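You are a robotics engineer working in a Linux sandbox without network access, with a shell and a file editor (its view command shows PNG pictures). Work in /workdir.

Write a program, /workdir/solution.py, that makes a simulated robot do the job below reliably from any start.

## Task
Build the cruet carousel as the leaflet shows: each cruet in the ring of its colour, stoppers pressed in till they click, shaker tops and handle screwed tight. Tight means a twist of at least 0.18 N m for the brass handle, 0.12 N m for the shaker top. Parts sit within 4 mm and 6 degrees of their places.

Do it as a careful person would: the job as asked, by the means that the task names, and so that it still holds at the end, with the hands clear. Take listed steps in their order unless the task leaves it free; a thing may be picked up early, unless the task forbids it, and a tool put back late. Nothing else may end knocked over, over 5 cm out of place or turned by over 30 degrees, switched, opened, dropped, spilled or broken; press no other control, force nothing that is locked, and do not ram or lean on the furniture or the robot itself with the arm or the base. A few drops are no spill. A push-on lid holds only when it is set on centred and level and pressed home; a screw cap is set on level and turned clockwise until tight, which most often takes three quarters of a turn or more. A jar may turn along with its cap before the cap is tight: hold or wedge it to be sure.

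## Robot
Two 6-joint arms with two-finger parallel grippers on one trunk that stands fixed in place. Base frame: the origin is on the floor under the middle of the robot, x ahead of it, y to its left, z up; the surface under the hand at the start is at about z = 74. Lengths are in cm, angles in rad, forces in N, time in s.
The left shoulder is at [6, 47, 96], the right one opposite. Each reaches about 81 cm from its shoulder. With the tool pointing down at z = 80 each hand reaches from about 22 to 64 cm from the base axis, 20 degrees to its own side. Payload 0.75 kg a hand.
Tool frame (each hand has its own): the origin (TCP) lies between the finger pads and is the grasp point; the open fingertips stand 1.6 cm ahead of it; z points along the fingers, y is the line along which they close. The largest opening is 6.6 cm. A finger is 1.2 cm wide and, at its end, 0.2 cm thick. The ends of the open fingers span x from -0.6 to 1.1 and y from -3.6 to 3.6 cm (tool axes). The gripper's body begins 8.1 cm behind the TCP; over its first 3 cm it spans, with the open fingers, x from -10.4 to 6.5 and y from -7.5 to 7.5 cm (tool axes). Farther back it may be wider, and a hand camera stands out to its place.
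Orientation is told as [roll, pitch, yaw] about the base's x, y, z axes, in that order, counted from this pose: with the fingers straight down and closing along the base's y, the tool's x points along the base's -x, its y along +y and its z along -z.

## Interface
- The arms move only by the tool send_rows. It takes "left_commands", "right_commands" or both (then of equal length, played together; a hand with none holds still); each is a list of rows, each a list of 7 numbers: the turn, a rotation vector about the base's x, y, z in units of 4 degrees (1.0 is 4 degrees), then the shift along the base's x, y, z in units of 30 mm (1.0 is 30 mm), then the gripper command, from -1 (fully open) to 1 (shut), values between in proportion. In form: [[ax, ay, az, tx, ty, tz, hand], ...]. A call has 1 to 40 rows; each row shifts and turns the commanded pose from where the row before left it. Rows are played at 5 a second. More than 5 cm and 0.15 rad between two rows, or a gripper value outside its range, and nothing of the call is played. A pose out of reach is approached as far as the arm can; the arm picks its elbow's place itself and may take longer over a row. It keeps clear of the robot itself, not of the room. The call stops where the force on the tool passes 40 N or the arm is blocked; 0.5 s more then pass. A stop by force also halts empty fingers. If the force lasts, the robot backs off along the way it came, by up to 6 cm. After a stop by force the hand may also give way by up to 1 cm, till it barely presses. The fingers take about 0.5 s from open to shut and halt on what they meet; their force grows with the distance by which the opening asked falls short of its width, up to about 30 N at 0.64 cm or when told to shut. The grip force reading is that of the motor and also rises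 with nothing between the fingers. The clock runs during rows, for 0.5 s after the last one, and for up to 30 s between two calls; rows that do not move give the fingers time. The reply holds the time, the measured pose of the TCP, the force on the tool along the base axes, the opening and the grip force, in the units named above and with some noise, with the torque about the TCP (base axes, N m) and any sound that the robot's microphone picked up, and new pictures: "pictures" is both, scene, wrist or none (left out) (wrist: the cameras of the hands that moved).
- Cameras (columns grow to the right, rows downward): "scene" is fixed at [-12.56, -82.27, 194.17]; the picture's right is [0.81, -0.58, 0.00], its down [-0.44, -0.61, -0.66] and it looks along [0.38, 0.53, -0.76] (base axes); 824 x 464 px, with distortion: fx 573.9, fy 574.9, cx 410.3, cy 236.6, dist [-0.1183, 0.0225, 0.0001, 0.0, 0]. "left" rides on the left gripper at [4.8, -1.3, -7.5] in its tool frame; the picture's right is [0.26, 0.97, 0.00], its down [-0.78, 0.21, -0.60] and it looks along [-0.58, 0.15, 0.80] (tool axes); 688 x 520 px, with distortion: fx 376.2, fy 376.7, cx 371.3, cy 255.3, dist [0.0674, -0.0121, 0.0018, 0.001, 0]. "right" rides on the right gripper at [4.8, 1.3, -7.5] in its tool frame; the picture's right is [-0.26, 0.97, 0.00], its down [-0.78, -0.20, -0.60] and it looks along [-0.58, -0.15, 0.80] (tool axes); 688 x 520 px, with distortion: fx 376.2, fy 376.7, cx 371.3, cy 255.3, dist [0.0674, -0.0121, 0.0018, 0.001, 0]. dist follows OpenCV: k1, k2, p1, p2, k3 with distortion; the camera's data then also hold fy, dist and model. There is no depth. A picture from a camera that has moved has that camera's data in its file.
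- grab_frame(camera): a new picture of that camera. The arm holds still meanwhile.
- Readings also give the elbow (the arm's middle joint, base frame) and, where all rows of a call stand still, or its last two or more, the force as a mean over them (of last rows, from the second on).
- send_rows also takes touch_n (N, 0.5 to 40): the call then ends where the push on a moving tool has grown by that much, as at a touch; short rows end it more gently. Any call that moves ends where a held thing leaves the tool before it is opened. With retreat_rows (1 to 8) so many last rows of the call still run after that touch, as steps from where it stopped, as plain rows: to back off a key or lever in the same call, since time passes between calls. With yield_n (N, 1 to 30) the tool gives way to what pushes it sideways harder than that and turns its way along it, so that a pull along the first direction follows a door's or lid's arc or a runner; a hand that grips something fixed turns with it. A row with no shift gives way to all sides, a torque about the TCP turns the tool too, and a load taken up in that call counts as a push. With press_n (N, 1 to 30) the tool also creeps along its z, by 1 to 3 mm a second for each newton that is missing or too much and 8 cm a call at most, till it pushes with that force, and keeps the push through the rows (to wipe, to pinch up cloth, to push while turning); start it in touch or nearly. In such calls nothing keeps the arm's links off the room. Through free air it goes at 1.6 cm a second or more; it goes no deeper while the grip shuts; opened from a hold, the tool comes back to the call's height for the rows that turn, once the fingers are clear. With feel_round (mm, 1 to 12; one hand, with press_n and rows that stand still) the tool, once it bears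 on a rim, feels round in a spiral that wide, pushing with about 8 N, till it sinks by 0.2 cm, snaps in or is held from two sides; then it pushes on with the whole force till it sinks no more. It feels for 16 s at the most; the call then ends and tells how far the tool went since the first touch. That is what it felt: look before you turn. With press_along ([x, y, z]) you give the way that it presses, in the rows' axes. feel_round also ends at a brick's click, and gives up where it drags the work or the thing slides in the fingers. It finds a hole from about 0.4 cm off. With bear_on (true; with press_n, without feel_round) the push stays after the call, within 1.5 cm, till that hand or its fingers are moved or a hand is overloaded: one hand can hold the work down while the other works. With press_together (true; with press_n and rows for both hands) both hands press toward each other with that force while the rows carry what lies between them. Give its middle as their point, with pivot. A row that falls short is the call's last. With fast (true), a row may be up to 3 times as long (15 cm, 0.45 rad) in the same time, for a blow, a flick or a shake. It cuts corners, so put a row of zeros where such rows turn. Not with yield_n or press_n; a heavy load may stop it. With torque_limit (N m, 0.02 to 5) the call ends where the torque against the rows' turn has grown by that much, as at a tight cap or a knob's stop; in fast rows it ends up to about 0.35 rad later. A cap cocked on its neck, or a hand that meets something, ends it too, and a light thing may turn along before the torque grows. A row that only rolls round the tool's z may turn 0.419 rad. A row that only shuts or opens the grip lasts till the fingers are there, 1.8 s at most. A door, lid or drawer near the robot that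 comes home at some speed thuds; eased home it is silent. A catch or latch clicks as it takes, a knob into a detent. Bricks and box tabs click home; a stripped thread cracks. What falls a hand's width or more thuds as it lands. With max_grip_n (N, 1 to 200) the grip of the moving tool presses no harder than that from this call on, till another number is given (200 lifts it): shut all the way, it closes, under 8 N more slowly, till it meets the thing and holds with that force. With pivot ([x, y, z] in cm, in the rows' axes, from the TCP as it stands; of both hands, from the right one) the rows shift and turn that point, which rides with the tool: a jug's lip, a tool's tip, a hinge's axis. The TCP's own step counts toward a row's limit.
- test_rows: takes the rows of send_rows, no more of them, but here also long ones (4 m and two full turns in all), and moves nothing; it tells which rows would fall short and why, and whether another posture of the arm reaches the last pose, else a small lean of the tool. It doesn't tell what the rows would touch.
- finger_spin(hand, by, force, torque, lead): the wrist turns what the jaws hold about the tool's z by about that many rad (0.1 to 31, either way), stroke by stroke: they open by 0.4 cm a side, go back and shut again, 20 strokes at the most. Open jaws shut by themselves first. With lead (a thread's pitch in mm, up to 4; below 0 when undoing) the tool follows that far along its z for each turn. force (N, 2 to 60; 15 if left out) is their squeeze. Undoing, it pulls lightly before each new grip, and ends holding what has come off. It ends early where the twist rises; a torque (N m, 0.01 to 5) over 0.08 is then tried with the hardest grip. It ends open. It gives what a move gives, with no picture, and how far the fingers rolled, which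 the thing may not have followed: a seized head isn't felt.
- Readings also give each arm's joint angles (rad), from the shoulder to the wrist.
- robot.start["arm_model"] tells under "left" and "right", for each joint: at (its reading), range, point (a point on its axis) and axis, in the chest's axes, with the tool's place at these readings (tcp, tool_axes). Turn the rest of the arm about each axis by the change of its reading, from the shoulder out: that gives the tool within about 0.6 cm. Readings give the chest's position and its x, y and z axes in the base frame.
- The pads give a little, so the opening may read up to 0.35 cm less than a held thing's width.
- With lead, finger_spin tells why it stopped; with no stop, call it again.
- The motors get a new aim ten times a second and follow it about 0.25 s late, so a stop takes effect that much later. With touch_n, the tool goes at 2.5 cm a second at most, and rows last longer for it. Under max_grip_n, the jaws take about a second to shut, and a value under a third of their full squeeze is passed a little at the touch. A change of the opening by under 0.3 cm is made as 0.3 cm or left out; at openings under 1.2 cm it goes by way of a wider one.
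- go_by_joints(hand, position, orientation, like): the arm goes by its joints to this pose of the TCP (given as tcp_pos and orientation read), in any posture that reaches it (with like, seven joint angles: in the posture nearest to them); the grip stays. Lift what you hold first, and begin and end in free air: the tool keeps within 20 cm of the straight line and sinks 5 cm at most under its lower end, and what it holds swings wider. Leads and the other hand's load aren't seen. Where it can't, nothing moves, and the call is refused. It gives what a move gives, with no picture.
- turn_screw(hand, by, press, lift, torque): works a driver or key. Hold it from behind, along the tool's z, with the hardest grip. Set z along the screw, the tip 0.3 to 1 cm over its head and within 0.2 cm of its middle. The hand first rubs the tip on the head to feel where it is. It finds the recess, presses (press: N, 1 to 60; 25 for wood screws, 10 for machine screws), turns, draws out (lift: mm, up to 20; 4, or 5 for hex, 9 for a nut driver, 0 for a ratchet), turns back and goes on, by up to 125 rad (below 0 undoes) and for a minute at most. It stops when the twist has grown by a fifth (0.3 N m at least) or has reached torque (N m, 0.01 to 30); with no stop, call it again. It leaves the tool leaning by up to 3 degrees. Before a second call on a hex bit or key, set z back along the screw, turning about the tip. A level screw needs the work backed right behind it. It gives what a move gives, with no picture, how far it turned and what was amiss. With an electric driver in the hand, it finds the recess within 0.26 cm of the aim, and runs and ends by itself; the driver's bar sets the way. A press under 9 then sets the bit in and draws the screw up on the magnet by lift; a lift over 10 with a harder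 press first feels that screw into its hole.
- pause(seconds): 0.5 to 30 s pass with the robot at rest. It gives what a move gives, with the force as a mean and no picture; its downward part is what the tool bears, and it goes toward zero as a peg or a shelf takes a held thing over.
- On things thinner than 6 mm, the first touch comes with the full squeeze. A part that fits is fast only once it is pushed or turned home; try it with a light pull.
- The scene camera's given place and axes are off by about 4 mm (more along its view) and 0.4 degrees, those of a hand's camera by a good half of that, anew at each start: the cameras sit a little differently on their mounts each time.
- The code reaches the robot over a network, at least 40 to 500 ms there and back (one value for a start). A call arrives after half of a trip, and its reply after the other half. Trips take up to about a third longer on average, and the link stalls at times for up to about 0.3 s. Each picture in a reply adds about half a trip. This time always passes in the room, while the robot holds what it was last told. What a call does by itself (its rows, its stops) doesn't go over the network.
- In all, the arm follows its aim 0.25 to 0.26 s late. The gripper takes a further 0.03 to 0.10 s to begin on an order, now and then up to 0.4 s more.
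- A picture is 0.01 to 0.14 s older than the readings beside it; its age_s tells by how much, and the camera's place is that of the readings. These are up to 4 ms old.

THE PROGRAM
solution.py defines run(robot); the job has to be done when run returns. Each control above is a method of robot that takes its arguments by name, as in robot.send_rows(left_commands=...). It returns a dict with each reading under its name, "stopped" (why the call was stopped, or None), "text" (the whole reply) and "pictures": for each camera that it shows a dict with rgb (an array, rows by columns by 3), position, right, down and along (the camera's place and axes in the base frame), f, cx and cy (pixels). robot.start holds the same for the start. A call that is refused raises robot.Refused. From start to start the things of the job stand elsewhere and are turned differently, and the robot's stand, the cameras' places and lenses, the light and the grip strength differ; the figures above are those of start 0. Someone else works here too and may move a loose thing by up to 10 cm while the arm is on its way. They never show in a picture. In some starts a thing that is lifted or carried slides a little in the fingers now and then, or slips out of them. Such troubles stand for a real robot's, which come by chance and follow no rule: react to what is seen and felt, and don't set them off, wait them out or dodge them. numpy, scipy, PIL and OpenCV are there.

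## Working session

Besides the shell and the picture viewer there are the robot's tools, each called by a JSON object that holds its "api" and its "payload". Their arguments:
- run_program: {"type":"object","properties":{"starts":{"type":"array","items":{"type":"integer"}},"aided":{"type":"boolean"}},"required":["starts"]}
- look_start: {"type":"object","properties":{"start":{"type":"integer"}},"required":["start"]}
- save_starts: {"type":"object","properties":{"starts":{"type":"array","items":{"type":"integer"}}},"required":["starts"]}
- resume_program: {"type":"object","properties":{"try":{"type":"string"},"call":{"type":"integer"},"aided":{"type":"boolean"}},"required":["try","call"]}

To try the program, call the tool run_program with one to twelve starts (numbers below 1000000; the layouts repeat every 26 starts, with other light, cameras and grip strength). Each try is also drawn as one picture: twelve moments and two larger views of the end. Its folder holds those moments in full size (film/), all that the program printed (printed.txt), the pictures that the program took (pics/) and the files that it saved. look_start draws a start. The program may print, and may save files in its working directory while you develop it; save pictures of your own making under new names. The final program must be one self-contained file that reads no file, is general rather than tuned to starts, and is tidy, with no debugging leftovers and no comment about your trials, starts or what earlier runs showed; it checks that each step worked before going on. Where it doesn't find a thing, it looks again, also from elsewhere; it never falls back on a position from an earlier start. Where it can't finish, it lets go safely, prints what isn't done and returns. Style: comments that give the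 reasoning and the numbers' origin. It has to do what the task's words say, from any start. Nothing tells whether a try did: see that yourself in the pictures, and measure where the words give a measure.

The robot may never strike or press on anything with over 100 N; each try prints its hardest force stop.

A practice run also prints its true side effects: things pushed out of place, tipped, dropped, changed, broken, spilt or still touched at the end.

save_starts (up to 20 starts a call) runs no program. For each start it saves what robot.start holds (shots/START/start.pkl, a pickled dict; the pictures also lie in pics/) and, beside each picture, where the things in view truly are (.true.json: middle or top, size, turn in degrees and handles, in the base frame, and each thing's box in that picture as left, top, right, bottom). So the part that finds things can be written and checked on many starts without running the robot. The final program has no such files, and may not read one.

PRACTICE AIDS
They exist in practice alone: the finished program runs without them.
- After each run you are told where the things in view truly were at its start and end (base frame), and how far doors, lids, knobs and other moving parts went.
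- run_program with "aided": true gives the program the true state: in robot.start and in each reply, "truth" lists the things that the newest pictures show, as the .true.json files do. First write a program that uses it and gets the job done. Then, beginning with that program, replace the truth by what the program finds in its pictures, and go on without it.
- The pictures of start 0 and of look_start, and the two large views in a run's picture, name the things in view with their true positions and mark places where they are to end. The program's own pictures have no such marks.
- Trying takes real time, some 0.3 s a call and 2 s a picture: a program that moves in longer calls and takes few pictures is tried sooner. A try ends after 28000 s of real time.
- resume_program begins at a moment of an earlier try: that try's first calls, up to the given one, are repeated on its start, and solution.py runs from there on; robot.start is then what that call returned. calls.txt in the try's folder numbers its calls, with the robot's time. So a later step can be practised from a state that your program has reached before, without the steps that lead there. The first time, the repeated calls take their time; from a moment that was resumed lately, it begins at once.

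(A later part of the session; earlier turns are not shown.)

{"api": "run_program", "payload": {"starts": [26,28,33,57,41,63,34,38,71,27], "aided": true}}

```text
start 26: the program ran to its end; ended at 920 s after 611 calls; force stops 0; side effects: none; picture: runs/037_start26/film.png
truly, at the start (base frame, cm): carousel foot middle [45.5, -11.8, 78.6], turned 74.0 degrees; ball cage middle [53.6, -49.0, 75.4], turned -90.0 degrees; steel ball middle [31.0, 28.3, 75.5], turned -91.0 degrees; steel ball middle [30.9, 23.7, 75.5], turned -91.0 degrees; steel ball middle [30.8, 19.1, 75.5], turned -91.0 degrees; steel ball middle [34.8, 26.8, 75.5], turned -64.0 degrees; steel ball middle [30.7, 9.9, 75.5], turned -91.0 degrees; steel ball middle [30.6, 5.3, 75.5], turned -91.0 degrees; bamboo platter middle [47.7, 12.7, 76.1], turned -91.0 degrees; brass collar middle [41.8, 27.1, 74.9], turned -39.0 degrees; soy bottle middle [56.0, -31.3, 78.3], turned -127.0 degrees; vinegar bottle middle [57.3, -37.7, 78.3], turned -90.0 degrees; chilli pot middle [49.3, -30.3, 76.9], turned -90.0 degrees; chilli pot lid middle [33.0, -30.2, 75.9], turned -89.0 degrees; salt shaker middle [49.3, -37.7, 77.5], turned -90.0 degrees; pepper shaker middle [41.0, -30.3, 77.5], turned -90.0 degrees
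truly, at the end (base frame, cm): carousel foot middle [31.4, -8.2, 78.6], turned 90.0 degrees; bamboo platter middle [31.4, -8.2, 79.2], turned -113.0 degrees; brass collar middle [31.4, -8.3, 81.3], turned 160.0 degrees; soy bottle middle [56.0, -31.3, 78.3], turned -127.0 degrees; vinegar bottle middle [57.3, -37.7, 78.3], turned -90.0 degrees; chilli pot middle [49.3, -30.3, 76.9], turned -90.0 degrees; chilli pot lid middle [33.0, -30.2, 75.9], turned -89.0 degrees; salt shaker middle [49.3, -37.7, 77.5], turned -90.0 degrees; pepper shaker middle [41.0, -30.3, 77.5], turned -90.0 degrees; brass handle middle [48.8, 28.3, 77.6], turned 10.0 degrees; bottle stopper middle [31.9, -38.3, 75.7], turned -108.0 degrees; bottle stopper middle [36.0, -35.5, 75.7], turned -90.0 degrees; shaker top middle [38.5, -50.6, 75.3], turned -27.0 degrees; shaker top middle [41.6, -39.0, 75.3], turned 162.0 degrees; bearing tray middle [44.3, 16.6, 74.6], turned -91.0 degrees; cruet tray middle [44.8, -41.5, 74.6], turned -90.0 degrees
[611] wrapper stop

start 28: the program ran to its end; ended at 959 s after 599 calls; force stops 0; side effects: tt collar is still touched; picture: runs/037_start28/film.png
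truly, at the start (base frame, cm): carousel foot middle [44.5, -7.8, 78.6], turned -72.0 degrees; ball cage middle [53.0, -43.5, 75.4], turned -88.0 degrees; steel ball middle [31.3, 33.0, 75.5], turned -90.0 degrees; steel ball middle [35.1, 22.7, 75.5], turned -67.0 degrees; steel ball middle [35.1, 28.5, 75.5], turned 152.0 degrees; steel ball middle [31.3, 19.2, 75.5], turned -90.0 degrees; steel ball middle [31.3, 14.6, 75.5], turned -90.0 degrees; steel ball middle [31.3, 10.0, 75.5], turned -90.0 degrees; bamboo platter middle [48.3, 17.7, 76.1], turned -90.0 degrees; brass collar middle [40.3, 32.5, 74.9], turned -90.0 degrees; soy bottle middle [55.9, -24.7, 78.3], turned -88.0 degrees; vinegar bottle middle [29.2, -27.0, 78.3], turned 110.0 degrees; chilli pot middle [36.4, -31.2, 76.9], turned 82.0 degrees; chilli pot lid middle [38.6, -49.1, 75.9], turned 85.0 degrees; salt shaker middle [48.3, -32.4, 77.5], turned -88.0 degrees; pepper shaker middle [42.3, -29.8, 77.5], turned 0.0 degrees
truly, at the end (base frame, cm): carousel foot middle [31.7, -3.7, 78.6], turned -60.0 degrees; bamboo platter middle [31.7, -3.7, 79.2], turned -111.0 degrees; brass collar middle [31.7, -3.7, 81.5], turned 72.0 degrees; soy bottle middle [55.9, -24.7, 78.3], turned -88.0 degrees; vinegar bottle middle [29.2, -27.0, 78.3], turned 110.0 degrees; chilli pot middle [36.4, -31.2, 76.9], turned 82.0 degrees; salt shaker middle [48.3, -32.4, 77.5], turned -88.0 degrees; pepper shaker middle [42.3, -29.8, 77.5], turned 0.0 degrees; brass handle middle [48.7, 33.1, 77.6], turned 24.0 degrees; bottle stopper middle [50.2, -27.6, 75.7], turned 9.0 degrees; bearing tray middle [44.8, 21.5, 74.6], turned -90.0 degrees; cruet tray middle [43.9, -36.4, 74.6], turned -88.0 degrees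; carousel leaflet middle [76.5, -6.2, 87.3], turned -84.0 degrees
[599] wrapper stop

start 33: the program ran to its end; ended at 928 s after 595 calls; force stops 0; side effects: tt collar is still touched; picture: runs/037_start33/film.png
truly, at the start (base frame, cm): carousel foot middle [43.7, 2.1, 78.6], turned 176.0 degrees; ball cage middle [58.6, -34.0, 75.4], turned -90.0 degrees; steel ball middle [50.3, 42.4, 75.5], turned -84.0 degrees; steel ball middle [46.0, 40.9, 75.5], turned 14.0 degrees; steel ball middle [40.2, 36.9, 75.5], turned 59.0 degrees; steel ball middle [40.5, 32.7, 75.5], turned -29.0 degrees; steel ball middle [36.3, 24.6, 75.5], turned -90.0 degrees; steel ball middle [36.3, 20.0, 75.5], turned -90.0 degrees; bamboo platter middle [53.3, 27.7, 76.1], turned -90.0 degrees; brass collar middle [61.8, 43.3, 74.9], turned -41.0 degrees; soy bottle middle [60.3, -16.1, 78.3], turned -7.0 degrees; vinegar bottle middle [63.5, -22.3, 78.3], turned 24.0 degrees; chilli pot middle [54.3, -15.3, 76.9], turned -90.0 degrees; chilli pot lid middle [46.0, -22.7, 75.9], turned -90.0 degrees; salt shaker middle [56.7, -24.0, 77.5], turned 105.0 degrees; pepper shaker middle [46.0, -15.3, 77.5], turned -90.0 degrees
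truly, at the end (base frame, cm): carousel foot middle [37.8, -1.4, 78.6], turned 160.0 degrees; bamboo platter middle [37.8, -1.4, 79.2], turned -137.0 degrees; brass collar middle [37.9, -1.5, 81.4], turned 113.0 degrees; soy bottle middle [60.3, -16.1, 78.3], turned -7.0 degrees; vinegar bottle middle [63.5, -22.3, 78.3], turned 24.0 degrees; chilli pot middle [54.3, -15.3, 76.9], turned -90.0 degrees; chilli pot lid middle [46.0, -22.7, 75.9], turned -90.0 degrees; salt shaker middle [56.7, -24.0, 77.5], turned 105.0 degrees; pepper shaker middle [46.0, -15.3, 77.5], turned -90.0 degrees; brass handle middle [55.8, 42.5, 77.6], turned -90.0 degrees; bottle stopper middle [34.3, -14.4, 75.7], turned 57.0 degrees; bottle stopper middle [40.6, -19.5, 75.7], turned -63.0 degrees; shaker top middle [36.4, -35.1, 75.3], turned -21.0 degrees; cruet tray middle [49.8, -26.5, 74.6], turned -90.0 degrees; bearing tray middle [49.8, 31.5, 74.6], turned -90.0 degrees; carousel leaflet middle [79.0, 2.2, 87.3], turned -94.0 degrees
[56] Looking again, since the carousel is not where it was.
[595] wrapper stop

start 57: the program ran to its end; ended at 1007 s after 637 calls; force stops 0; side effects: none; picture: runs/037_start57/film.png
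truly, at the start (base frame, cm): carousel foot middle [53.8, 1.1, 78.6], turned -78.0 degrees; ball cage middle [63.6, -34.0, 75.4], turned -90.0 degrees; steel ball middle [41.3, 43.0, 75.5], turned -90.0 degrees; steel ball middle [41.3, 38.4, 75.5], turned -90.0 degrees; steel ball middle [41.3, 33.8, 75.5], turned -90.0 degrees; steel ball middle [45.0, 31.5, 75.5], turned -55.0 degrees; steel ball middle [41.3, 24.6, 75.5], turned -90.0 degrees; steel ball middle [41.3, 20.0, 75.5], turned -90.0 degrees; bamboo platter middle [58.3, 27.7, 76.1], turned -90.0 degrees; brass collar middle [57.8, 43.2, 74.9], turned -25.0 degrees; soy bottle middle [57.7, -15.0, 78.3], turned 85.0 degrees; vinegar bottle middle [67.3, -22.7, 78.3], turned -90.0 degrees; chilli pot middle [47.9, -39.3, 76.9], turned 95.0 degrees; chilli pot lid middle [44.2, -18.0, 75.9], turned -68.0 degrees; salt shaker middle [57.7, -22.7, 77.5], turned -13.0 degrees; pepper shaker middle [51.0, -15.3, 77.5], turned -90.0 degrees
truly, at the end (base frame, cm): carousel foot middle [42.0, -0.4, 78.6], turned -95.0 degrees; bamboo platter middle [42.0, -0.4, 79.2], turned -127.0 degrees; brass collar middle [42.0, -0.4, 81.3], turned 142.0 degrees; soy bottle middle [57.7, -15.0, 78.3], turned 85.0 degrees; vinegar bottle middle [67.3, -22.7, 78.3], turned -90.0 degrees; chilli pot lid middle [44.2, -18.0, 75.9], turned -68.0 degrees; salt shaker middle [57.7, -22.7, 77.5], turned -13.0 degrees; pepper shaker middle [51.0, -15.3, 77.5], turned -90.0 degrees; brass handle middle [63.6, 43.7, 77.6], turned -118.0 degrees; bottle stopper middle [69.0, -17.3, 75.7], turned 1.0 degrees; bottle stopper middle [63.8, -14.4, 75.7], turned -49.0 degrees; shaker top middle [46.5, -27.7, 75.3], turned 78.0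 degrees; shaker top middle [40.2, -36.1, 75.3], turned -64.0 degrees; cruet tray middle [54.8, -26.5, 74.6], turned -90.0 degrees; bearing tray middle [54.8, 31.5, 74.6], turned -90.0 degrees; carousel leaflet middle [84.7, 3.6, 87.3], turned -91.0 degrees
[637] wrapper stop

start 41: the program ran to its end; ended at 897 s after 569 calls; force stops 0; side effects: none; picture: runs/037_start41/film.png
truly, at the start (base frame, cm): carousel foot middle [50.5, -1.1, 78.6], turned -95.0 degrees; ball cage middle [58.6, -39.0, 75.4], turned -90.0 degrees; steel ball middle [36.3, 38.0, 75.5], turned -90.0 degrees; steel ball middle [48.9, 32.7, 75.5], turned 32.0 degrees; steel ball middle [40.3, 27.4, 75.5], turned 164.0 degrees; steel ball middle [43.0, 35.3, 75.5], turned -150.0 degrees; steel ball middle [36.3, 19.6, 75.5], turned -90.0 degrees; steel ball middle [36.3, 15.0, 75.5], turned -90.0 degrees; bamboo platter middle [53.3, 22.7, 76.1], turned -90.0 degrees; brass collar middle [51.1, 37.5, 74.9], turned 134.0 degrees; soy bottle middle [60.6, -20.8, 78.3], turned 124.0 degrees; vinegar bottle middle [62.3, -27.7, 78.3], turned -90.0 degrees; chilli pot middle [54.3, -20.3, 76.9], turned -90.0 degrees; chilli pot lid middle [45.3, -26.7, 75.9], turned -54.0 degrees; salt shaker middle [54.3, -27.7, 77.5], turned -90.0 degrees; pepper shaker middle [46.0, -20.3, 77.5], turned -90.0 degrees
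truly, at the end (base frame, cm): carousel foot middle [38.1, 0.0, 78.6], turned -80.0 degrees; ball cage middle [38.2, 0.0, 76.5], turned -174.0 degrees; bamboo platter middle [38.2, 0.0, 79.2], turned -119.0 degrees; brass collar middle [38.1, 0.1, 81.3], turned -26.0 degrees; soy bottle middle [60.6, -20.8, 78.3], turned 124.0 degrees; vinegar bottle middle [62.3, -27.7, 78.3], turned -90.0 degrees; chilli pot middle [54.3, -20.3, 76.9], turned -90.0 degrees; salt shaker middle [54.3, -27.7, 77.5], turned -90.0 degrees; pepper shaker middle [46.0, -20.3, 77.5], turned -90.0 degrees; brass handle middle [61.6, 37.1, 77.6], turned -152.0 degrees; bottle stopper middle [30.4, -24.4, 75.1], turned -86.0 degrees; shaker top middle [38.6, -38.3, 75.3], turned -133.0 degrees; bearing tray middle [49.8, 26.5, 74.6], turned -90.0 degrees; cruet tray middle [49.8, -31.5, 74.6], turned -90.0 degrees; carousel leaflet middle [77.8, -3.1, 87.3], turned -89.0 degrees
[569] wrapper stop

start 63: the program ran to its end; ended at 1035 s after 673 calls; force stops 0; side effects: tt collar is still touched; picture: runs/037_start63/film.png
truly, at the start (base frame, cm): carousel foot middle [50.4, 8.1, 78.6], turned -22.0 degrees; ball cage middle [63.6, -29.0, 75.4], turned -90.0 degrees; steel ball middle [41.3, 48.0, 75.5], turned -90.0 degrees; steel ball middle [41.3, 43.4, 75.5], turned -90.0 degrees; steel ball middle [45.5, 39.1, 75.5], turned -92.0 degrees; steel ball middle [41.3, 34.2, 75.5], turned -90.0 degrees; steel ball middle [41.3, 29.6, 75.5], turned -90.0 degrees; steel ball middle [41.3, 25.0, 75.5], turned -90.0 degrees; bamboo platter middle [58.3, 32.7, 76.1], turned -90.0 degrees; brass collar middle [51.5, 49.2, 74.9], turned 9.0 degrees; soy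 bottle middle [52.2, -33.9, 78.3], turned -149.0 degrees; vinegar bottle middle [67.3, -17.7, 78.3], turned -90.0 degrees; chilli pot middle [57.4, -12.8, 76.9], turned 2.0 degrees; chilli pot lid middle [48.6, -17.5, 75.9], turned 134.0 degrees; salt shaker middle [55.7, -18.9, 77.5], turned -22.0 degrees; pepper shaker middle [51.0, -10.3, 77.5], turned -90.0 degrees
truly, at the end (base frame, cm): carousel foot middle [42.3, 4.2, 78.6], turned -34.0 degrees; bamboo platter middle [42.3, 4.2, 79.2], turned -104.0 degrees; brass collar middle [42.3, 4.3, 81.5], turned 111.0 degrees; soy bottle middle [52.2, -33.9, 78.3], turned -149.0 degrees; vinegar bottle middle [67.3, -17.7, 78.3], turned -90.0 degrees; chilli pot middle [57.4, -12.8, 76.9], turned 2.0 degrees; chilli pot lid middle [48.6, -17.5, 75.9], turned 135.0 degrees; salt shaker middle [55.7, -18.9, 77.5], turned -22.0 degrees; pepper shaker middle [51.0, -10.3, 77.5], turned -90.0 degrees; brass handle middle [60.8, 47.5, 77.6], turned -90.0 degrees; bottle stopper middle [35.4, -13.9, 75.1], turned -87.0 degrees; bottle stopper middle [46.3, -34.6, 75.7], turned -42.0 degrees; shaker top middle [50.4, -25.4, 75.3], turned 138.0 degrees; shaker top middle [42.3, -25.0, 75.3], turned -90.0 degrees; cruet tray middle [54.8, -21.5, 74.6], turned -90.0 degrees; bearing tray middle [54.8, 36.5, 74.6], turned -90.0 degrees
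[416] seat hub
[673] wrapper stop

start 34: the program ran to its end; ended at 1008 s after 656 calls; force stops 0; side effects: tt collar is still touched; picture: runs/037_start34/film.png
truly, at the start (base frame, cm): carousel foot middle [45.2, -2.4, 78.6], turned -172.0 degrees; ball cage middle [56.1, -40.1, 75.4], turned 14.0 degrees; steel ball middle [36.3, 38.0, 75.5], turned -90.0 degrees; steel ball middle [39.0, 24.1, 75.5], turned 171.0 degrees; steel ball middle [40.7, 34.5, 75.5], turned -162.0 degrees; steel ball middle [40.6, 30.2, 75.5], turned 75.0 degrees; steel ball middle [36.3, 19.6, 75.5], turned -90.0 degrees; steel ball middle [36.3, 15.0, 75.5], turned -90.0 degrees; bamboo platter middle [53.3, 22.7, 76.1], turned -90.0 degrees; brass collar middle [51.2, 36.2, 74.9], turned 91.0 degrees; soy bottle middle [60.5, -18.5, 78.3], turned -66.0 degrees; vinegar bottle middle [62.3, -27.7, 78.3], turned -90.0 degrees; chilli pot middle [54.3, -20.3, 76.9], turned -90.0 degrees; chilli pot lid middle [44.6, -26.1, 75.9], turned -100.0 degrees; salt shaker middle [54.3, -27.7, 77.5], turned -90.0 degrees; pepper shaker middle [47.0, -19.5, 77.5], turned 116.0 degrees
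truly, at the end (base frame, cm): carousel foot middle [38.0, 0.2, 78.6], turned -161.0 degrees; bamboo platter middle [38.0, 0.1, 79.2], turned -136.0 degrees; brass collar middle [38.0, 0.2, 81.4], turned -70.0 degrees; soy bottle middle [60.5, -18.5, 78.3], turned -66.0 degrees; vinegar bottle middle [62.3, -27.7, 78.3], turned -90.0 degrees; chilli pot middle [54.3, -20.3, 76.9], turned -90.0 degrees; chilli pot lid middle [44.6, -26.1, 75.9], turned -99.0 degrees; salt shaker middle [54.3, -27.7, 77.5], turned -90.0 degrees; pepper shaker middle [47.0, -19.5, 77.5], turned 116.0 degrees; brass handle middle [58.3, 39.0, 77.6], turned -33.0 degrees; bottle stopper middle [30.5, -30.7, 75.1], turned -90.0 degrees; bottle stopper middle [37.8, -27.0, 75.7], turned -90.0 degrees; shaker top middle [39.1, -32.5, 75.3], turned 167.0 degrees; shaker top middle [42.2, -42.0, 75.3], turned -138.0 degrees; bearing tray middle [49.8, 26.5, 74.6], turned -90.0 degrees; cruet tray middle [49.8, -31.5, 74.6], turned -90.0 degrees
[656] wrapper stop

start 38: the program ran to its end; ended at 994 s after 635 calls; force stops 0; side effects: tt collar is still touched; picture: runs/037_start38/film.png
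truly, at the start (base frame, cm): carousel foot middle [51.7, -9.6, 78.6], turned 95.0 degrees; ball cage middle [56.2, -44.7, 75.4], turned 10.0 degrees; steel ball middle [36.3, 33.0, 75.5], turned -90.0 degrees; steel ball middle [36.3, 28.4, 75.5], turned -90.0 degrees; steel ball middle [40.7, 28.1, 75.5], turned -166.0 degrees; steel ball middle [36.3, 19.2, 75.5], turned -90.0 degrees; steel ball middle [36.3, 14.6, 75.5], turned -90.0 degrees; steel ball middle [36.3, 10.0, 75.5], turned -90.0 degrees; bamboo platter middle [53.3, 17.7, 76.1], turned -90.0 degrees; brass collar middle [48.0, 31.0, 74.9], turned -79.0 degrees; soy bottle middle [59.9, -25.3, 78.3], turned 105.0 degrees; vinegar bottle middle [60.2, -32.1, 78.3], turned 85.0 degrees; chilli pot middle [38.4, -49.6, 76.9], turned -77.0 degrees; chilli pot lid middle [48.0, -31.2, 75.9], turned -161.0 degrees; salt shaker middle [52.9, -23.5, 77.5], turned 6.0 degrees; pepper shaker middle [46.0, -25.3, 77.5], turned -90.0 degrees
truly, at the end (base frame, cm): carousel foot middle [36.9, -3.5, 78.6], turned 111.0 degrees; bamboo platter middle [36.9, -3.5, 79.2], turned -140.0 degrees; brass collar middle [36.8, -3.4, 81.6], turned 70.0 degrees; soy bottle middle [59.9, -25.3, 78.3], turned 105.0 degrees; vinegar bottle middle [60.2, -32.1, 78.3], turned 85.0 degrees; chilli pot middle [38.4, -49.6, 76.9], turned -77.0 degrees; chilli pot lid middle [48.0, -31.2, 75.9], turned -161.0 degrees; salt shaker middle [52.9, -23.5, 77.5], turned 6.0 degrees; pepper shaker middle [46.0, -25.3, 77.5], turned -90.0 degrees; brass handle middle [54.1, 33.8, 77.6], turned -6.0 degrees; bottle stopper middle [41.2, -27.4, 75.7], turned -25.0 degrees; shaker top middle [42.1, -40.2, 75.3], turned -78.0 degrees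; bearing tray middle [49.8, 21.5, 74.6], turned -90.0 degrees; cruet tray middle [49.8, -36.5, 74.6], turned -90.0 degrees; carousel leaflet middle [79.8, -6.6, 87.3], turned -92.0 degrees
[382] seat hub
[431] seat hub
[473] seat hub
[539] seat hub
[635] wrapper stop

start 71: the program ran to its end; ended at 1051 s after 616 calls; force stops 0; side effects: tt collar is still touched; picture: runs/037_start71/film.png
truly, at the start (base frame, cm): carousel foot middle [59.0, -5.0, 78.6], turned -91.0 degrees; ball cage middle [58.9, -39.8, 75.4], turned 5.0 degrees; steel ball middle [41.3, 38.0, 75.5], turned -90.0 degrees; steel ball middle [45.4, 34.1, 75.5], turned -32.0 degrees; steel ball middle [41.3, 28.8, 75.5], turned -90.0 degrees; steel ball middle [41.3, 24.2, 75.5], turned -90.0 degrees; steel ball middle [41.3, 19.6, 75.5], turned -90.0 degrees; steel ball middle [41.3, 15.0, 75.5], turned -90.0 degrees; bamboo platter middle [58.3, 22.7, 76.1], turned -90.0 degrees; brass collar middle [52.6, 39.3, 74.9], turned 4.0 degrees; soy bottle middle [66.3, -20.3, 78.3], turned -89.0 degrees; vinegar bottle middle [66.5, -26.6, 78.3], turned 125.0 degrees; chilli pot middle [58.3, -20.5, 76.9], turned -89.0 degrees; chilli pot lid middle [50.2, -28.1, 75.9], turned -89.0 degrees; salt shaker middle [58.5, -27.9, 77.5], turned -89.0 degrees; pepper shaker middle [52.1, -20.5, 77.5], turned 97.0 degrees
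truly, at the end (base frame, cm): carousel foot middle [41.3, 0.0, 78.6], turned -67.0 degrees; bamboo platter middle [41.3, 0.0, 79.2], turned -105.0 degrees; brass collar middle [41.4, 0.0, 81.3], turned 90.0 degrees; soy bottle middle [66.3, -20.3, 78.3], turned -89.0 degrees; vinegar bottle middle [66.5, -26.6, 78.3], turned 125.0 degrees; chilli pot middle [58.3, -20.5, 76.9], turned -89.0 degrees; chilli pot lid middle [50.2, -28.1, 75.9], turned -89.0 degrees; salt shaker middle [58.5, -27.9, 77.5], turned -89.0 degrees; pepper shaker middle [52.1, -20.5, 77.5], turned 97.0 degrees; brass handle middle [67.8, 37.9, 77.6], turned -59.0 degrees; bottle stopper middle [38.3, -23.5, 75.7], turned -139.0 degrees; bottle stopper middle [43.5, -24.6, 75.7], turned -6.0 degrees; bearing tray middle [54.8, 26.5, 74.6], turned -90.0 degrees; cruet tray middle [54.1, -31.8, 74.6], turned -89.0 degrees; carousel leaflet middle [85.2, -1.6, 87.3], turned -85.0 degrees
[616] wrapper stop

start 27: the program ran to its end; ended at 944 s after 465 calls; force stops 0; side effects: none; picture: runs/037_start27/film.png
truly, at the start (base frame, cm): carousel foot middle [36.4, -3.1, 78.6], turned 101.0 degrees; ball cage middle [48.6, -39.0, 75.4], turned -90.0 degrees; steel ball middle [33.0, 38.5, 75.5], turned 160.0 degrees; steel ball middle [28.9, 33.7, 75.5], turned -120.0 degrees; steel ball middle [26.3, 28.8, 75.5], turned -90.0 degrees; steel ball middle [26.3, 24.2, 75.5], turned -90.0 degrees; steel ball middle [26.3, 19.6, 75.5], turned -90.0 degrees; steel ball middle [26.3, 15.0, 75.5], turned -90.0 degrees; bamboo platter middle [43.3, 22.7, 76.1], turned -90.0 degrees; brass collar middle [39.4, 38.8, 74.9], turned -94.0 degrees; soy bottle middle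 [51.9, -27.0, 78.3], turned 170.0 degrees; vinegar bottle middle [37.8, -43.1, 78.3], turned 108.0 degrees; chilli pot middle [44.3, -20.3, 76.9], turned -90.0 degrees; chilli pot lid middle [38.9, -28.9, 75.9], turned -106.0 degrees; salt shaker middle [45.1, -28.9, 77.5], turned 72.0 degrees; pepper shaker middle [37.8, -18.7, 77.5], turned 8.0 degrees
truly, at the end (base frame, cm): carousel foot middle [32.0, -0.4, 78.6], turned 103.0 degrees; ball cage middle [32.1, -0.4, 76.5], turned 65.0 degrees; steel ball middle [24.3, 40.7, 75.6], turned -103.0 degrees; steel ball middle [36.7, 0.0, 76.6], turned 94.0 degrees; steel ball middle [29.5, 3.3, 76.6], turned 139.0 degrees; steel ball middle [34.7, -4.2, 76.6], turned 155.0 degrees; steel ball middle [27.5, -0.8, 76.6], turned -96.0 degrees; steel ball middle [30.1, -4.6, 76.6], turned 24.0 degrees; bamboo platter middle [43.3, 22.7, 76.1], turned -90.0 degrees; soy bottle middle [51.9, -27.0, 78.3], turned 170.0 degrees; vinegar bottle middle [37.8, -43.1, 78.3], turned 108.0 degrees; chilli pot middle [44.3, -20.3, 76.9], turned -90.0 degrees; chilli pot lid middle [38.9, -28.9, 75.9], turned -106.0 degrees; salt shaker middle [45.1, -28.9, 77.5], turned 72.0 degrees; pepper shaker middle [37.8, -18.7, 77.5], turned 8.0 degrees; brass handle middle [45.8, 37.5, 77.6], turned -90.0 degrees
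[322] Looking again, since a ball can't be found.
[374] Looking again, since a ball can't be found.
[426] Looking again, since a ball can't be found.
[465] wrapper stop
```

```bash
cd /workdir; grep -h -E "FIRST|RESULT first" runs/037_*/log.txt | cut -c1-150; for v in none d15 turn tofro star4 star7 turnstar; do echo == $v; grep -E "RESULT $v " runs/037_*/log.txt | sed 's/runs.037_start//; s/.log.txt: *[0-9]* *[0-9.]* RESULT//; s/ yaw [-0-9]*//g' | cut -c1-150; done
```

```text
 281  504.7  FIRST star4 tilt 1 z [80.9, 81.8] yaw -69
 291  516.7 RESULT first star4 tilt 4 z [80.8, 81.9] yaw -82
 281  515.2  FIRST turn tilt 0 z [80.9, 81.8] yaw -121
 287  521.9 RESULT first turn tilt 4 z [80.8, 81.8] yaw -169
 316  541.6  FIRST turnstar tilt 0 z [80.9, 81.8] yaw -128
 326  555.5 RESULT first turnstar tilt 3 z [80.8, 81.8] yaw -128
 286  508.6  FIRST star4 tilt 0 z [80.9, 81.8] yaw 52
 296  521.0 RESULT first star4 tilt 4 z [80.8, 81.9] yaw 53
 279  524.6  FIRST turn tilt 0 z [80.9, 81.8] yaw -128
 285  532.1 RESULT first turn tilt 3 z [80.8, 81.8] yaw -169
 285  507.5  FIRST tofro tilt 1 z [80.9, 81.8] yaw 95
 291  514.6 RESULT first tofro tilt 2 z [80.9, 81.8] yaw 93
 304  557.6  FIRST star7 tilt 1 z [80.9, 81.7] yaw -115
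 314  569.8 RESULT first star7 tilt 4 z [80.8, 81.9] yaw -130
 287  524.6  FIRST d15 tilt 0 z [80.9, 81.8] yaw -125
 293  529.8 RESULT first d15 tilt 4 z [80.8, 81.8] yaw -112
 285  551.0  FIRST turnstar tilt 0 z [80.9, 81.8] yaw -129
 295  566.5 RESULT first turnstar tilt 4 z [80.8, 81.9] yaw -127
== none
26 none | before tilt 1 z [80.9, 81.8] | held tilt 1 z [80.9, 81.8] | after tilt 4 z [80.8, 81.8] | dz -0.14
26 none | before tilt 4 z [80.9, 81.9] | held tilt 4 z [80.9, 81.9] | after tilt 4 z [80.8, 81.8] | dz 0.14
28 none | before tilt 0 z [80.9, 81.8] | held tilt 0 z [80.9, 81.8] | after tilt 4 z [80.8, 81.8] | dz -0.06
28 none | before tilt 2 z [80.8, 81.8] | held tilt 2 z [80.8, 81.8] | after tilt 3 z [80.8, 81.8] | dz 0.05
28 none | before tilt 3 z [80.9, 81.8] | held tilt 3 z [80.9, 81.8] | after tilt 3 z [80.8, 81.8] | dz -0.07
33 none | before tilt 2 z [81.0, 81.9] | held tilt 2 z [81.0, 81.9] | after tilt 3 z [80.8, 81.8] | dz 0.06
33 none | before tilt 1 z [80.9, 81.8] | held tilt 1 z [80.9, 81.8] | after tilt 4 z [80.8, 81.8] | dz -0.01
34 none | before tilt 3 z [81.0, 81.9] | held tilt 3 z [81.0, 81.9] | after tilt 4 z [80.8, 81.9] | dz -0.07
34 none | before tilt 5 z [80.9, 82.0] | held tilt 5 z [80.9, 82.0] | after tilt 4 z [80.8, 81.9] | dz 0.01
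34 none | before tilt 3 z [80.9, 81.9] | held tilt 3 z [80.9, 81.9] | after tilt 4 z [80.8, 81.8] | dz -0.05
38 none | before tilt 2 z [80.9, 81.9] | held tilt 2 z [80.9, 81.9] | after tilt 4 z [80.8, 81.8] | dz -0.09
38 none | before tilt 1 z [80.9, 81.8] | held tilt 1 z [80.9, 81.8] | after tilt 4 z [80.8, 81.9] | dz 0.09
38 none | before tilt 1 z [81.0, 81.8] | held tilt 1 z [81.0, 81.8] | after tilt 4 z [80.8, 81.9] | dz 0.09
41 none | before tilt 2 z [81.3, 82.2] | held tilt 2 z [81.3, 82.2] | after tilt 4 z [80.8, 81.8] | dz -0.14
41 none | before tilt 2 z [80.9, 81.8] | held tilt 2 z [80.9, 81.8] | after tilt 4 z [80.8, 81.8] | dz -0.37
57 none | before tilt 1 z [81.0, 81.9] | held tilt 1 z [81.0, 81.9] | after tilt 4 z [80.8, 81.8] | dz 0.23
57 none | before tilt 3 z [80.9, 81.9] | held tilt 3 z [80.9, 81.9] | after tilt 4 z [80.8, 81.9] | dz -0.08
57 none | before tilt 2 z [80.9, 81.8] | held tilt 2 z [80.9, 81.8] | after tilt 4 z [80.8, 81.9] | dz -0.06
63 none | before tilt 2 z [81.0, 82.0] | held tilt 2 z [81.0, 82.0] | after tilt 1 z [80.9, 81.8] | dz -0.05
63 none | before tilt 4 z [80.8, 81.9] | held tilt 4 z [80.8, 81.9] | after tilt 4 z [80.8, 81.9] | dz -0.11
71 none | before tilt 1 z [81.2, 82.0] | held tilt 1 z [81.2, 82.0] | after tilt 4 z [80.8, 81.8] | dz 0.03
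71 none | before tilt 1 z [80.9, 81.8] | held tilt 1 z [80.9, 81.8] | after tilt 4 z [80.8, 81.8] | dz -0.07
== d15
26 d15 | before tilt 4 z [80.9, 82.0] | held tilt 3 z [80.9, 81.9] | after tilt 4 z [80.8, 81.8] | dz 0.05
26 d15 | before tilt 3 z [80.9, 81.9] | held tilt 3 z [80.9, 81.9] | after tilt 4 z [80.8, 81.8] | dz -0.09
28 d15 | before tilt 5 z [80.8, 82.0] | held tilt 0 z [80.9, 81.7] | after tilt 4 z [80.8, 81.8] | dz 0.16
28 d15 | before tilt 1 z [81.2, 82.1] | held tilt 1 z [80.9, 81.8] | after tilt 4 z [80.8, 81.8] | dz 0.07
33 d15 | before tilt 0 z [81.2, 82.0] | held tilt 1 z [80.9, 81.8] | after tilt 4 z [80.8, 81.8] | dz 0.03
33 d15 | before tilt 1 z [81.0, 81.8] | held tilt 1 z [80.9, 81.8] | after tilt 4 z [80.8, 81.8] | dz -0.17
33 d15 | before tilt 2 z [81.2, 82.1] | held tilt 4 z [80.8, 81.8] | after tilt 3 z [80.8, 81.8] | dz 0.02
34 d15 | before tilt 1 z [81.3, 82.2] | held tilt 1 z [80.9, 81.8] | after tilt 4 z [80.8, 81.8] | dz -0.05
34 d15 | before tilt 2 z [81.1, 82.0] | held tilt 1 z [80.9, 81.8] | after tilt 1 z [80.9, 81.8] | dz 0.15
34 d15 | before tilt 5 z [81.0, 82.2] | held tilt 3 z [80.9, 81.9] | after tilt 3 z [80.8, 81.8] | dz 0.19
38 d15 | before tilt 3 z [80.9, 81.9] | held tilt 1 z [80.9, 81.8] | after tilt 4 z [80.8, 81.8] | dz 0.08
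38 d15 | before tilt 1 z [81.1, 81.9] | held tilt 0 z [80.9, 81.8] | after tilt 2 z [80.9, 81.8] | dz 0.11
41 d15 | before tilt 2 z [80.9, 81.8] | held tilt 3 z [80.8, 81.8] | after tilt 4 z [80.8, 81.8] | dz -0.20
41 d15 | before tilt 3 z [80.9, 81.9] | held tilt 0 z [80.9, 81.8] | after tilt 4 z [80.8, 81.8] | dz 0.12
41 d15 | before tilt 1 z [81.0, 81.9] | held tilt 1 z [80.9, 81.8] | after tilt 4 z [80.8, 81.9] | dz -0.19
57 d15 | before tilt 1 z [81.0, 81.9] | held tilt 1 z [80.9, 81.8] | after tilt 4 z [80.8, 81.8] | dz 0.03
57 d15 | before tilt 1 z [80.9, 81.8] | held tilt 0 z [80.9, 81.8] | after tilt 2 z [80.9, 81.8] | dz -0.11
63 d15 | before tilt 4 z [81.0, 82.1] | held tilt 0 z [80.9, 81.8] | after tilt 4 z [80.8, 81.8] | dz -0.12
63 d15 | before tilt 2 z [80.9, 81.8] | held tilt 1 z [80.9, 81.8] | after tilt 4 z [80.8, 81.8] | dz 0.08
63 d15 | before tilt 4 z [81.0, 82.0] | held tilt 1 z [80.9, 81.8] | after tilt 4 z [80.8, 81.8] | dz 0.02
71 d15 | before tilt 2 z [81.2, 82.1] | held tilt 1 z [80.9, 81.8] | after tilt 4 z [80.8, 81.9] | dz -0.15
71 d15 | before tilt 1 z [81.1, 81.9] | held tilt 5 z [80.8, 81.9] | after tilt 4 z [80.8, 81.8] | dz 0.11
71 d15 | before tilt 3 z [81.2, 82.2] | held tilt 2 z [80.9, 81.8] | after tilt 4 z [80.8, 81.9] | dz -0.23
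== turn
26 turn | before tilt 2 z [81.1, 82.1] | held tilt 3 z [80.9, 81.8] | after tilt 4 z [80.8, 81.8] | dz 0.17
26 turn | before tilt 4 z [80.9, 81.9] | held tilt 2 z [80.9, 81.8] | after tilt 4 z [80.8, 81.8] | dz -0.07
26 turn | before tilt 3 z [80.9, 81.9] | held tilt 4 z [80.8, 81.8] | after tilt 4 z [80.8, 81.9] | dz -0.01
28 turn | before tilt 1 z [81.0, 81.8] | held tilt 3 z [80.8, 81.8] | after tilt 4 z [80.8, 81.8] | dz 0.03
28 turn | before tilt 3 z [80.9, 81.9] | held tilt 1 z [80.9, 81.7] | after tilt 4 z [80.8, 81.8] | dz -0.01
33 turn | before tilt 1 z [81.0, 81.9] | held tilt 1 z [80.9, 81.8] | after tilt 4 z [80.8, 81.9] | dz -0.07
33 turn | before tilt 1 z [81.1, 81.9] | held tilt 1 z [80.9, 81.8] | after tilt 4 z [80.8, 81.8] | dz 0.13
33 turn | before tilt 2 z [81.1, 82.1] | held tilt 4 z [80.8, 81.8] | after tilt 4 z [80.8, 81.9] | dz -0.12
34 turn | before tilt 1 z [80.9, 81.8] | held tilt 4 z [80.8, 81.9] | after tilt 3 z [80.9, 81.8] | dz 0.30
34 turn | before tilt 1 z [81.0, 81.9] | held tilt 2 z [80.9, 81.8] | after tilt 4 z [80.8, 81.9] | dz 0.09
34 turn | before tilt 3 z [80.8, 81.8] | held tilt 3 z [80.8, 81.8] | after tilt 3 z [80.8, 81.8] | dz -0.21
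38 turn | before tilt 0 z [81.0, 81.8] | held tilt 2 z [80.9, 81.8] | after tilt 4 z [80.8, 81.8] | dz 0.06
38 turn | before tilt 2 z [81.0, 81.9] | held tilt 2 z [80.9, 81.8] | after tilt 3 z [80.8, 81.8] | dz 0.16
38 turn | before tilt 4 z [80.9, 81.9] | held tilt 3 z [80.8, 81.8] | after tilt 4 z [80.8, 81.9] | dz 0.09
41 turn | before tilt 1 z [80.9, 81.8] | held tilt 3 z [80.8, 81.8] | after tilt 4 z [80.8, 81.9] | dz -0.02
41 turn | before tilt 1 z [80.9, 81.8] | held tilt 3 z [80.8, 81.8] | after tilt 4 z [80.8, 81.8] | dz -0.01
41 turn | before tilt 1 z [81.2, 82.0] | held tilt 1 z [80.9, 81.8] | after tilt 4 z [80.8, 81.9] | dz 0.23
57 turn | before tilt 1 z [80.9, 81.8] | held tilt 1 z [80.9, 81.8] | after tilt 4 z [80.8, 81.9] | dz -0.02
57 turn | before tilt 4 z [80.8, 81.9] | held tilt 2 z [80.8, 81.8] | after tilt 4 z [80.8, 81.9] | dz -0.03
63 turn | before tilt 3 z [80.9, 81.9] | held tilt 3 z [80.9, 81.9] | after tilt 3 z [80.8, 81.8] | dz 0.12
63 turn | before tilt 2 z [81.0, 81.9] | held tilt 1 z [80.9, 81.8] | after tilt 4 z [80.8, 81.9] | dz 0.10
63 turn | before tilt 2 z [80.9, 81.8] | held tilt 1 z [80.9, 81.8] | after tilt 4 z [80.8, 81.8] | dz -0.07
71 turn | before tilt 1 z [80.9, 81.8] | held tilt 3 z [80.8, 81.8] | after tilt 4 z [80.8, 81.8] | dz -0.03
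71 turn | before tilt 1 z [81.1, 82.0] | held tilt 1 z [80.9, 81.8] | after tilt 4 z [80.8, 81.9] | dz -0.13
71 turn | before tilt 1 z [80.9, 81.8] | held tilt 4 z [80.8, 81.9] | after tilt 4 z [80.8, 81.9] | dz 0.05
== tofro
26 tofro | before tilt 2 z [80.9, 81.8] | held tilt 0 z [80.9, 81.7] | after tilt 4 z [80.8, 81.9] | dz 0.09
26 tofro | before tilt 4 z [80.9, 82.0] | held tilt 1 z [80.9, 81.8] | after tilt 4 z [80.8, 81.9] | dz 0.18
28 tofro | before tilt 4 z [80.9, 81.9] | held tilt 3 z [80.8, 81.8] | after tilt 2 z [80.9, 81.8] | dz -0.16
28 tofro | before tilt 3 z [80.9, 81.8] | held tilt 2 z [80.9, 81.8] | after tilt 4 z [80.8, 81.8] | dz -0.11
33 tofro | before tilt 2 z [80.9, 81.8] | held tilt 1 z [80.9, 81.7] | after tilt 4 z [80.8, 81.8] | dz 0.03
33 tofro | before tilt 3 z [80.9, 81.9] | held tilt 1 z [80.9, 81.8] | after tilt 4 z [80.8, 81.9] | dz 0.16
34 tofro | before tilt 2 z [81.0, 81.9] | held tilt 3 z [80.8, 81.8] | after tilt 4 z [80.8, 81.8] | dz -0.37
34 tofro | before tilt 2 z [81.3, 82.2] | held tilt 1 z [80.9, 81.8] | after tilt 4 z [80.8, 81.8] | dz 0.15
34 tofro | before tilt 1 z [80.9, 81.8] | held tilt 1 z [80.9, 81.7] | after tilt 4 z [80.8, 81.9] | dz 0.04
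38 tofro | before tilt 1 z [81.0, 81.8] | held tilt 1 z [80.9, 81.8] | after tilt 3 z [80.8, 81.8] | dz -0.10
38 tofro | before tilt 1 z [80.9, 81.8] | held tilt 2 z [80.9, 81.8] | after tilt 4 z [80.8, 81.8] | dz -0.06
38 tofro | before tilt 2 z [80.9, 81.8] | held tilt 2 z [80.9, 81.8] | after tilt 4 z [80.8, 81.8] | dz -0.12
41 tofro | before tilt 2 z [81.0, 82.0] | held tilt 1 z [80.9, 81.8] | after tilt 4 z [80.8, 81.8] | dz 0.12
41 tofro | before tilt 1 z [81.2, 82.0] | held tilt 2 z [80.9, 81.8] | after tilt 4 z [80.8, 81.9] | dz -0.00
57 tofro | before tilt 5 z [80.8, 81.9] | held tilt 4 z [80.8, 81.9] | after tilt 4 z [80.8, 81.8] | dz 0.10
57 tofro | before tilt 1 z [81.0, 81.9] | held tilt 1 z [80.9, 81.8] | after tilt 4 z [80.8, 81.8] | dz -0.13
57 tofro | before tilt 1 z [80.9, 81.8] | held tilt 0 z [80.9, 81.8] | after tilt 4 z [80.8, 81.8] | dz -0.01
63 tofro | before tilt 1 z [80.9, 81.8] | held tilt 4 z [80.8, 81.8] | after tilt 4 z [80.8, 81.8] | dz -0.08
63 tofro | before tilt 4 z [80.9, 81.9] | held tilt 3 z [80.9, 81.8] | after tilt 4 z [80.8, 81.9] | dz 0.09
71 tofro | before tilt 4 z [80.9, 81.9] | held tilt 3 z [80.9, 81.8] | after tilt 4 z [80.8, 81.8] | dz 0.05
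71 tofro | before tilt 4 z [81.2, 82.2] | held tilt 4 z [80.8, 81.9] | after tilt 4 z [80.8, 81.9] | dz -0.15
== star4
26 star4 | before tilt 1 z [80.9, 81.8] | held tilt 3 z [80.8, 81.8] | after tilt 4 z [80.8, 81.9] | dz -0.04
26 star4 | before tilt 0 z [81.3, 82.1] | held tilt 0 z [80.9, 81.7] | after tilt 4 z [80.8, 81.9] | dz 0.17
26 star4 | before tilt 1 z [81.0, 81.8] | held tilt 3 z [80.9, 81.8] | after tilt 4 z [80.8, 81.9] | dz 0.02
28 star4 | before tilt 3 z [80.9, 81.9] | held tilt 3 z [80.8, 81.8] | after tilt 2 z [80.8, 81.8] | dz 0.19
28 star4 | before tilt 4 z [81.0, 82.1] | held tilt 3 z [80.8, 81.8] | after tilt 4 z [80.8, 81.8] | dz 0.02
28 star4 | before tilt 1 z [81.1, 81.9] | held tilt 1 z [80.9, 81.8] | after tilt 4 z [80.8, 81.8] | dz 0.18
33 star4 | before tilt 2 z [81.0, 81.9] | held tilt 4 z [80.8, 81.9] | after tilt 4 z [80.8, 81.9] | dz -0.02
33 star4 | before tilt 0 z [80.9, 81.8] | held tilt 4 z [80.9, 81.9] | after tilt 4 z [80.8, 81.8] | dz 0.05
34 star4 | before tilt 0 z [81.3, 82.1] | held tilt 1 z [80.9, 81.8] | after tilt 4 z [80.8, 81.9] | dz 0.04
34 star4 | before tilt 1 z [80.9, 81.8] | held tilt 4 z [80.8, 81.8] | after tilt 4 z [80.8, 81.8] | dz -0.08
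34 star4 | before tilt 3 z [80.9, 81.9] | held tilt 1 z [80.9, 81.8] | after tilt 4 z [80.8, 81.8] | dz 0.06
38 star4 | before tilt 4 z [80.9, 81.9] | held tilt 1 z [80.9, 81.8] | after tilt 4 z [80.8, 81.9] | dz 0.15
38 star4 | before tilt 4 z [80.9, 82.0] | held tilt 2 z [80.9, 81.8] | after tilt 4 z [80.8, 81.8] | dz 0.01
38 star4 | before tilt 1 z [81.0, 81.8] | held tilt 1 z [80.9, 81.8] | after tilt 4 z [80.8, 81.8] | dz 0.11
41 star4 | before tilt 0 z [81.3, 82.1] | held tilt 5 z [80.8, 81.9] | after tilt 4 z [80.8, 81.9] | dz -0.13
41 star4 | before tilt 1 z [80.9, 81.8] | held tilt 1 z [80.9, 81.8] | after tilt 4 z [80.8, 81.8] | dz 0.03
41 star4 | before tilt 0 z [80.9, 81.8] | held tilt 3 z [80.8, 81.8] | after tilt 4 z [80.8, 81.8] | dz -0.25
57 star4 | before tilt 2 z [81.0, 81.9] | held tilt 2 z [80.9, 81.8] | after tilt 4 z [80.8, 81.9] | dz 0.12
57 star4 | before tilt 2 z [80.9, 81.8] | held tilt 0 z [80.9, 81.8] | after tilt 4 z [80.8, 81.9] | dz -0.01
63 star4 | before tilt 0 z [81.1, 81.9] | held tilt 4 z [80.8, 81.8] | after tilt 4 z [80.8, 81.9] | dz 0.04
63 star4 | before tilt 2 z [80.9, 81.8] | held tilt 3 z [80.8, 81.8] | after tilt 4 z [80.8, 81.8] | dz -0.03
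63 star4 | before tilt 3 z [81.1, 82.1] | held tilt 2 z [80.9, 81.8] | after tilt 4 z [80.8, 81.9] | dz -0.21
71 star4 | before tilt 4 z [81.0, 82.0] | held tilt 2 z [80.9, 81.8] | after tilt 3 z [80.8, 81.8] | dz 0.07
71 star4 | before tilt 4 z [81.0, 82.0] | held tilt 2 z [80.9, 81.8] | after tilt 4 z [80.8, 81.8] | dz -0.02
== star7
26 star7 | before tilt 3 z [80.9, 81.8] | held tilt 3 z [80.9, 81.9] | after tilt 4 z [80.8, 81.8] | dz -0.09
26 star7 | before tilt 3 z [80.9, 81.9] | held tilt 1 z [80.9, 81.8] | after tilt 4 z [80.8, 81.8] | dz 0.11
28 star7 | before tilt 3 z [80.9, 81.9] | held tilt 3 z [80.9, 81.9] | after tilt 4 z [80.8, 81.9] | dz -0.35
28 star7 | before tilt 1 z [80.9, 81.8] | held tilt 2 z [80.8, 81.8] | after tilt 4 z [80.8, 81.9] | dz -0.11
33 star7 | before tilt 4 z [80.9, 81.9] | held tilt 1 z [80.9, 81.8] | after tilt 4 z [80.8, 81.8] | dz 0.13
33 star7 | before tilt 1 z [80.9, 81.8] | held tilt 2 z [80.9, 81.8] | after tilt 4 z [80.8, 81.9] | dz 0.19
34 star7 | before tilt 3 z [81.2, 82.2] | held tilt 1 z [80.9, 81.8] | after tilt 4 z [80.8, 81.8] | dz 0.11
34 star7 | before tilt 1 z [80.9, 81.8] | held tilt 3 z [80.8, 81.8] | after tilt 4 z [80.8, 81.9] | dz -0.15
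34 star7 | before tilt 4 z [81.2, 82.2] | held tilt 4 z [80.8, 81.8] | after tilt 4 z [80.8, 81.8] | dz 0.12
38 star7 | before tilt 1 z [80.9, 81.8] | held tilt 2 z [80.9, 81.8] | after tilt 1 z [80.9, 81.8] | dz -0.06
38 star7 | before tilt 1 z [81.0, 81.8] | held tilt 1 z [80.9, 81.8] | after tilt 4 z [80.8, 81.8] | dz -0.12
41 star7 | before tilt 3 z [80.9, 81.9] | held tilt 1 z [80.9, 81.8] | after tilt 3 z [80.8, 81.8] | dz -0.10
41 star7 | before tilt 1 z [81.0, 81.9] | held tilt 3 z [80.8, 81.8] | after tilt 4 z [80.8, 81.8] | dz 0.02
57 star7 | before tilt 4 z [80.9, 81.9] | held tilt 0 z [80.9, 81.8] | after tilt 3 z [80.8, 81.8] | dz 0.02
57 star7 | before tilt 4 z [80.9, 82.0] | held tilt 2 z [80.9, 81.8] | after tilt 4 z [80.8, 81.9] | dz -0.21
57 star7 | before tilt 1 z [80.9, 81.8] | held tilt 0 z [80.9, 81.8] | after tilt 4 z [80.8, 81.9] | dz 0.06
63 star7 | before tilt 0 z [81.0, 81.9] | held tilt 2 z [80.9, 81.8] | after tilt 3 z [80.8, 81.8] | dz 0.08
63 star7 | before tilt 5 z [80.8, 82.0] | held tilt 1 z [80.9, 81.8] | after tilt 4 z [80.8, 81.8] | dz -0.07
63 star7 | before tilt 0 z [81.1, 81.9] | held tilt 1 z [80.9, 81.8] | after tilt 4 z [80.8, 81.8] | dz 0.05
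71 star7 | before tilt 2 z [81.0, 81.9] | held tilt 4 z [80.8, 81.8] | after tilt 4 z [80.8, 81.8] | dz 0.05
71 star7 | before tilt 1 z [80.9, 81.8] | held tilt 3 z [80.9, 81.8] | after tilt 2 z [80.9, 81.8] | dz 0.03
== turnstar
26 turnstar | before tilt 3 z [80.9, 81.9] | held tilt 2 z [80.9, 81.8] | after tilt 4 z [80.8, 81.9] | dz 0.02
26 turnstar | before tilt 1 z [80.9, 81.8] | held tilt 1 z [80.9, 81.8] | after tilt 4 z [80.8, 81.9] | dz -0.06
28 turnstar | before tilt 3 z [80.8, 81.8] | held tilt 2 z [80.8, 81.8] | after tilt 4 z [80.8, 81.8] | dz -0.07
28 turnstar | before tilt 0 z [81.0, 81.8] | held tilt 1 z [80.9, 81.8] | after tilt 4 z [80.8, 81.8] | dz 0.03
33 turnstar | before tilt 2 z [80.9, 81.8] | held tilt 1 z [80.9, 81.8] | after tilt 3 z [80.8, 81.8] | dz 0.06
33 turnstar | before tilt 3 z [80.9, 81.8] | held tilt 1 z [80.9, 81.8] | after tilt 4 z [80.8, 81.8] | dz -0.14
34 turnstar | before tilt 2 z [81.0, 81.9] | held tilt 1 z [80.9, 81.8] | after tilt 4 z [80.8, 81.8] | dz -0.07
34 turnstar | before tilt 2 z [80.9, 81.8] | held tilt 2 z [80.9, 81.8] | after tilt 4 z [80.8, 81.8] | dz 0.26
34 turnstar | before tilt 3 z [80.9, 81.9] | held tilt 3 z [80.8, 81.8] | after tilt 3 z [80.8, 81.8] | dz -0.08
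38 turnstar | before tilt 2 z [80.9, 81.8] | held tilt 1 z [80.9, 81.8] | after tilt 4 z [80.8, 81.9] | dz -0.22
38 turnstar | before tilt 1 z [81.0, 81.9] | held tilt 1 z [80.9, 81.8] | after tilt 4 z [80.8, 81.9] | dz 0.15
41 turnstar | before tilt 4 z [81.1, 82.1] | held tilt 3 z [80.9, 81.8] | after tilt 3 z [80.8, 81.8] | dz 0.02
41 turnstar | before tilt 1 z [80.9, 81.8] | held tilt 1 z [80.9, 81.8] | after tilt 4 z [80.8, 81.9] | dz 0.28
57 turnstar | before tilt 1 z [80.9, 81.8] | held tilt 4 z [80.8, 81.9] | after tilt 3 z [80.8, 81.8] | dz -0.08
57 turnstar | before tilt 1 z [80.9, 81.8] | held tilt 2 z [80.9, 81.8] | after tilt 4 z [80.8, 81.8] | dz -0.08
57 turnstar | before tilt 1 z [80.9, 81.8] | held tilt 1 z [80.9, 81.8] | after tilt 3 z [80.8, 81.8] | dz 0.03
63 turnstar | before tilt 4 z [81.1, 82.1] | held tilt 3 z [80.8, 81.8] | after tilt 4 z [80.8, 81.8] | dz -0.11
63 turnstar | before tilt 4 z [80.9, 81.9] | held tilt 2 z [80.9, 81.8] | after tilt 1 z [80.9, 81.7] | dz 0.08
63 turnstar | before tilt 2 z [81.3, 82.2] | held tilt 3 z [80.8, 81.8] | after tilt 3 z [80.8, 81.8] | dz -0.01
71 turnstar | before tilt 7 z [80.9, 82.1] | held tilt 4 z [80.8, 81.8] | after tilt 4 z [80.8, 81.8] | dz 0.35
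71 turnstar | before tilt 1 z [81.2, 82.0] | held tilt 1 z [80.9, 81.7] | after tilt 4 z [80.8, 81.9] | dz -0.02
```

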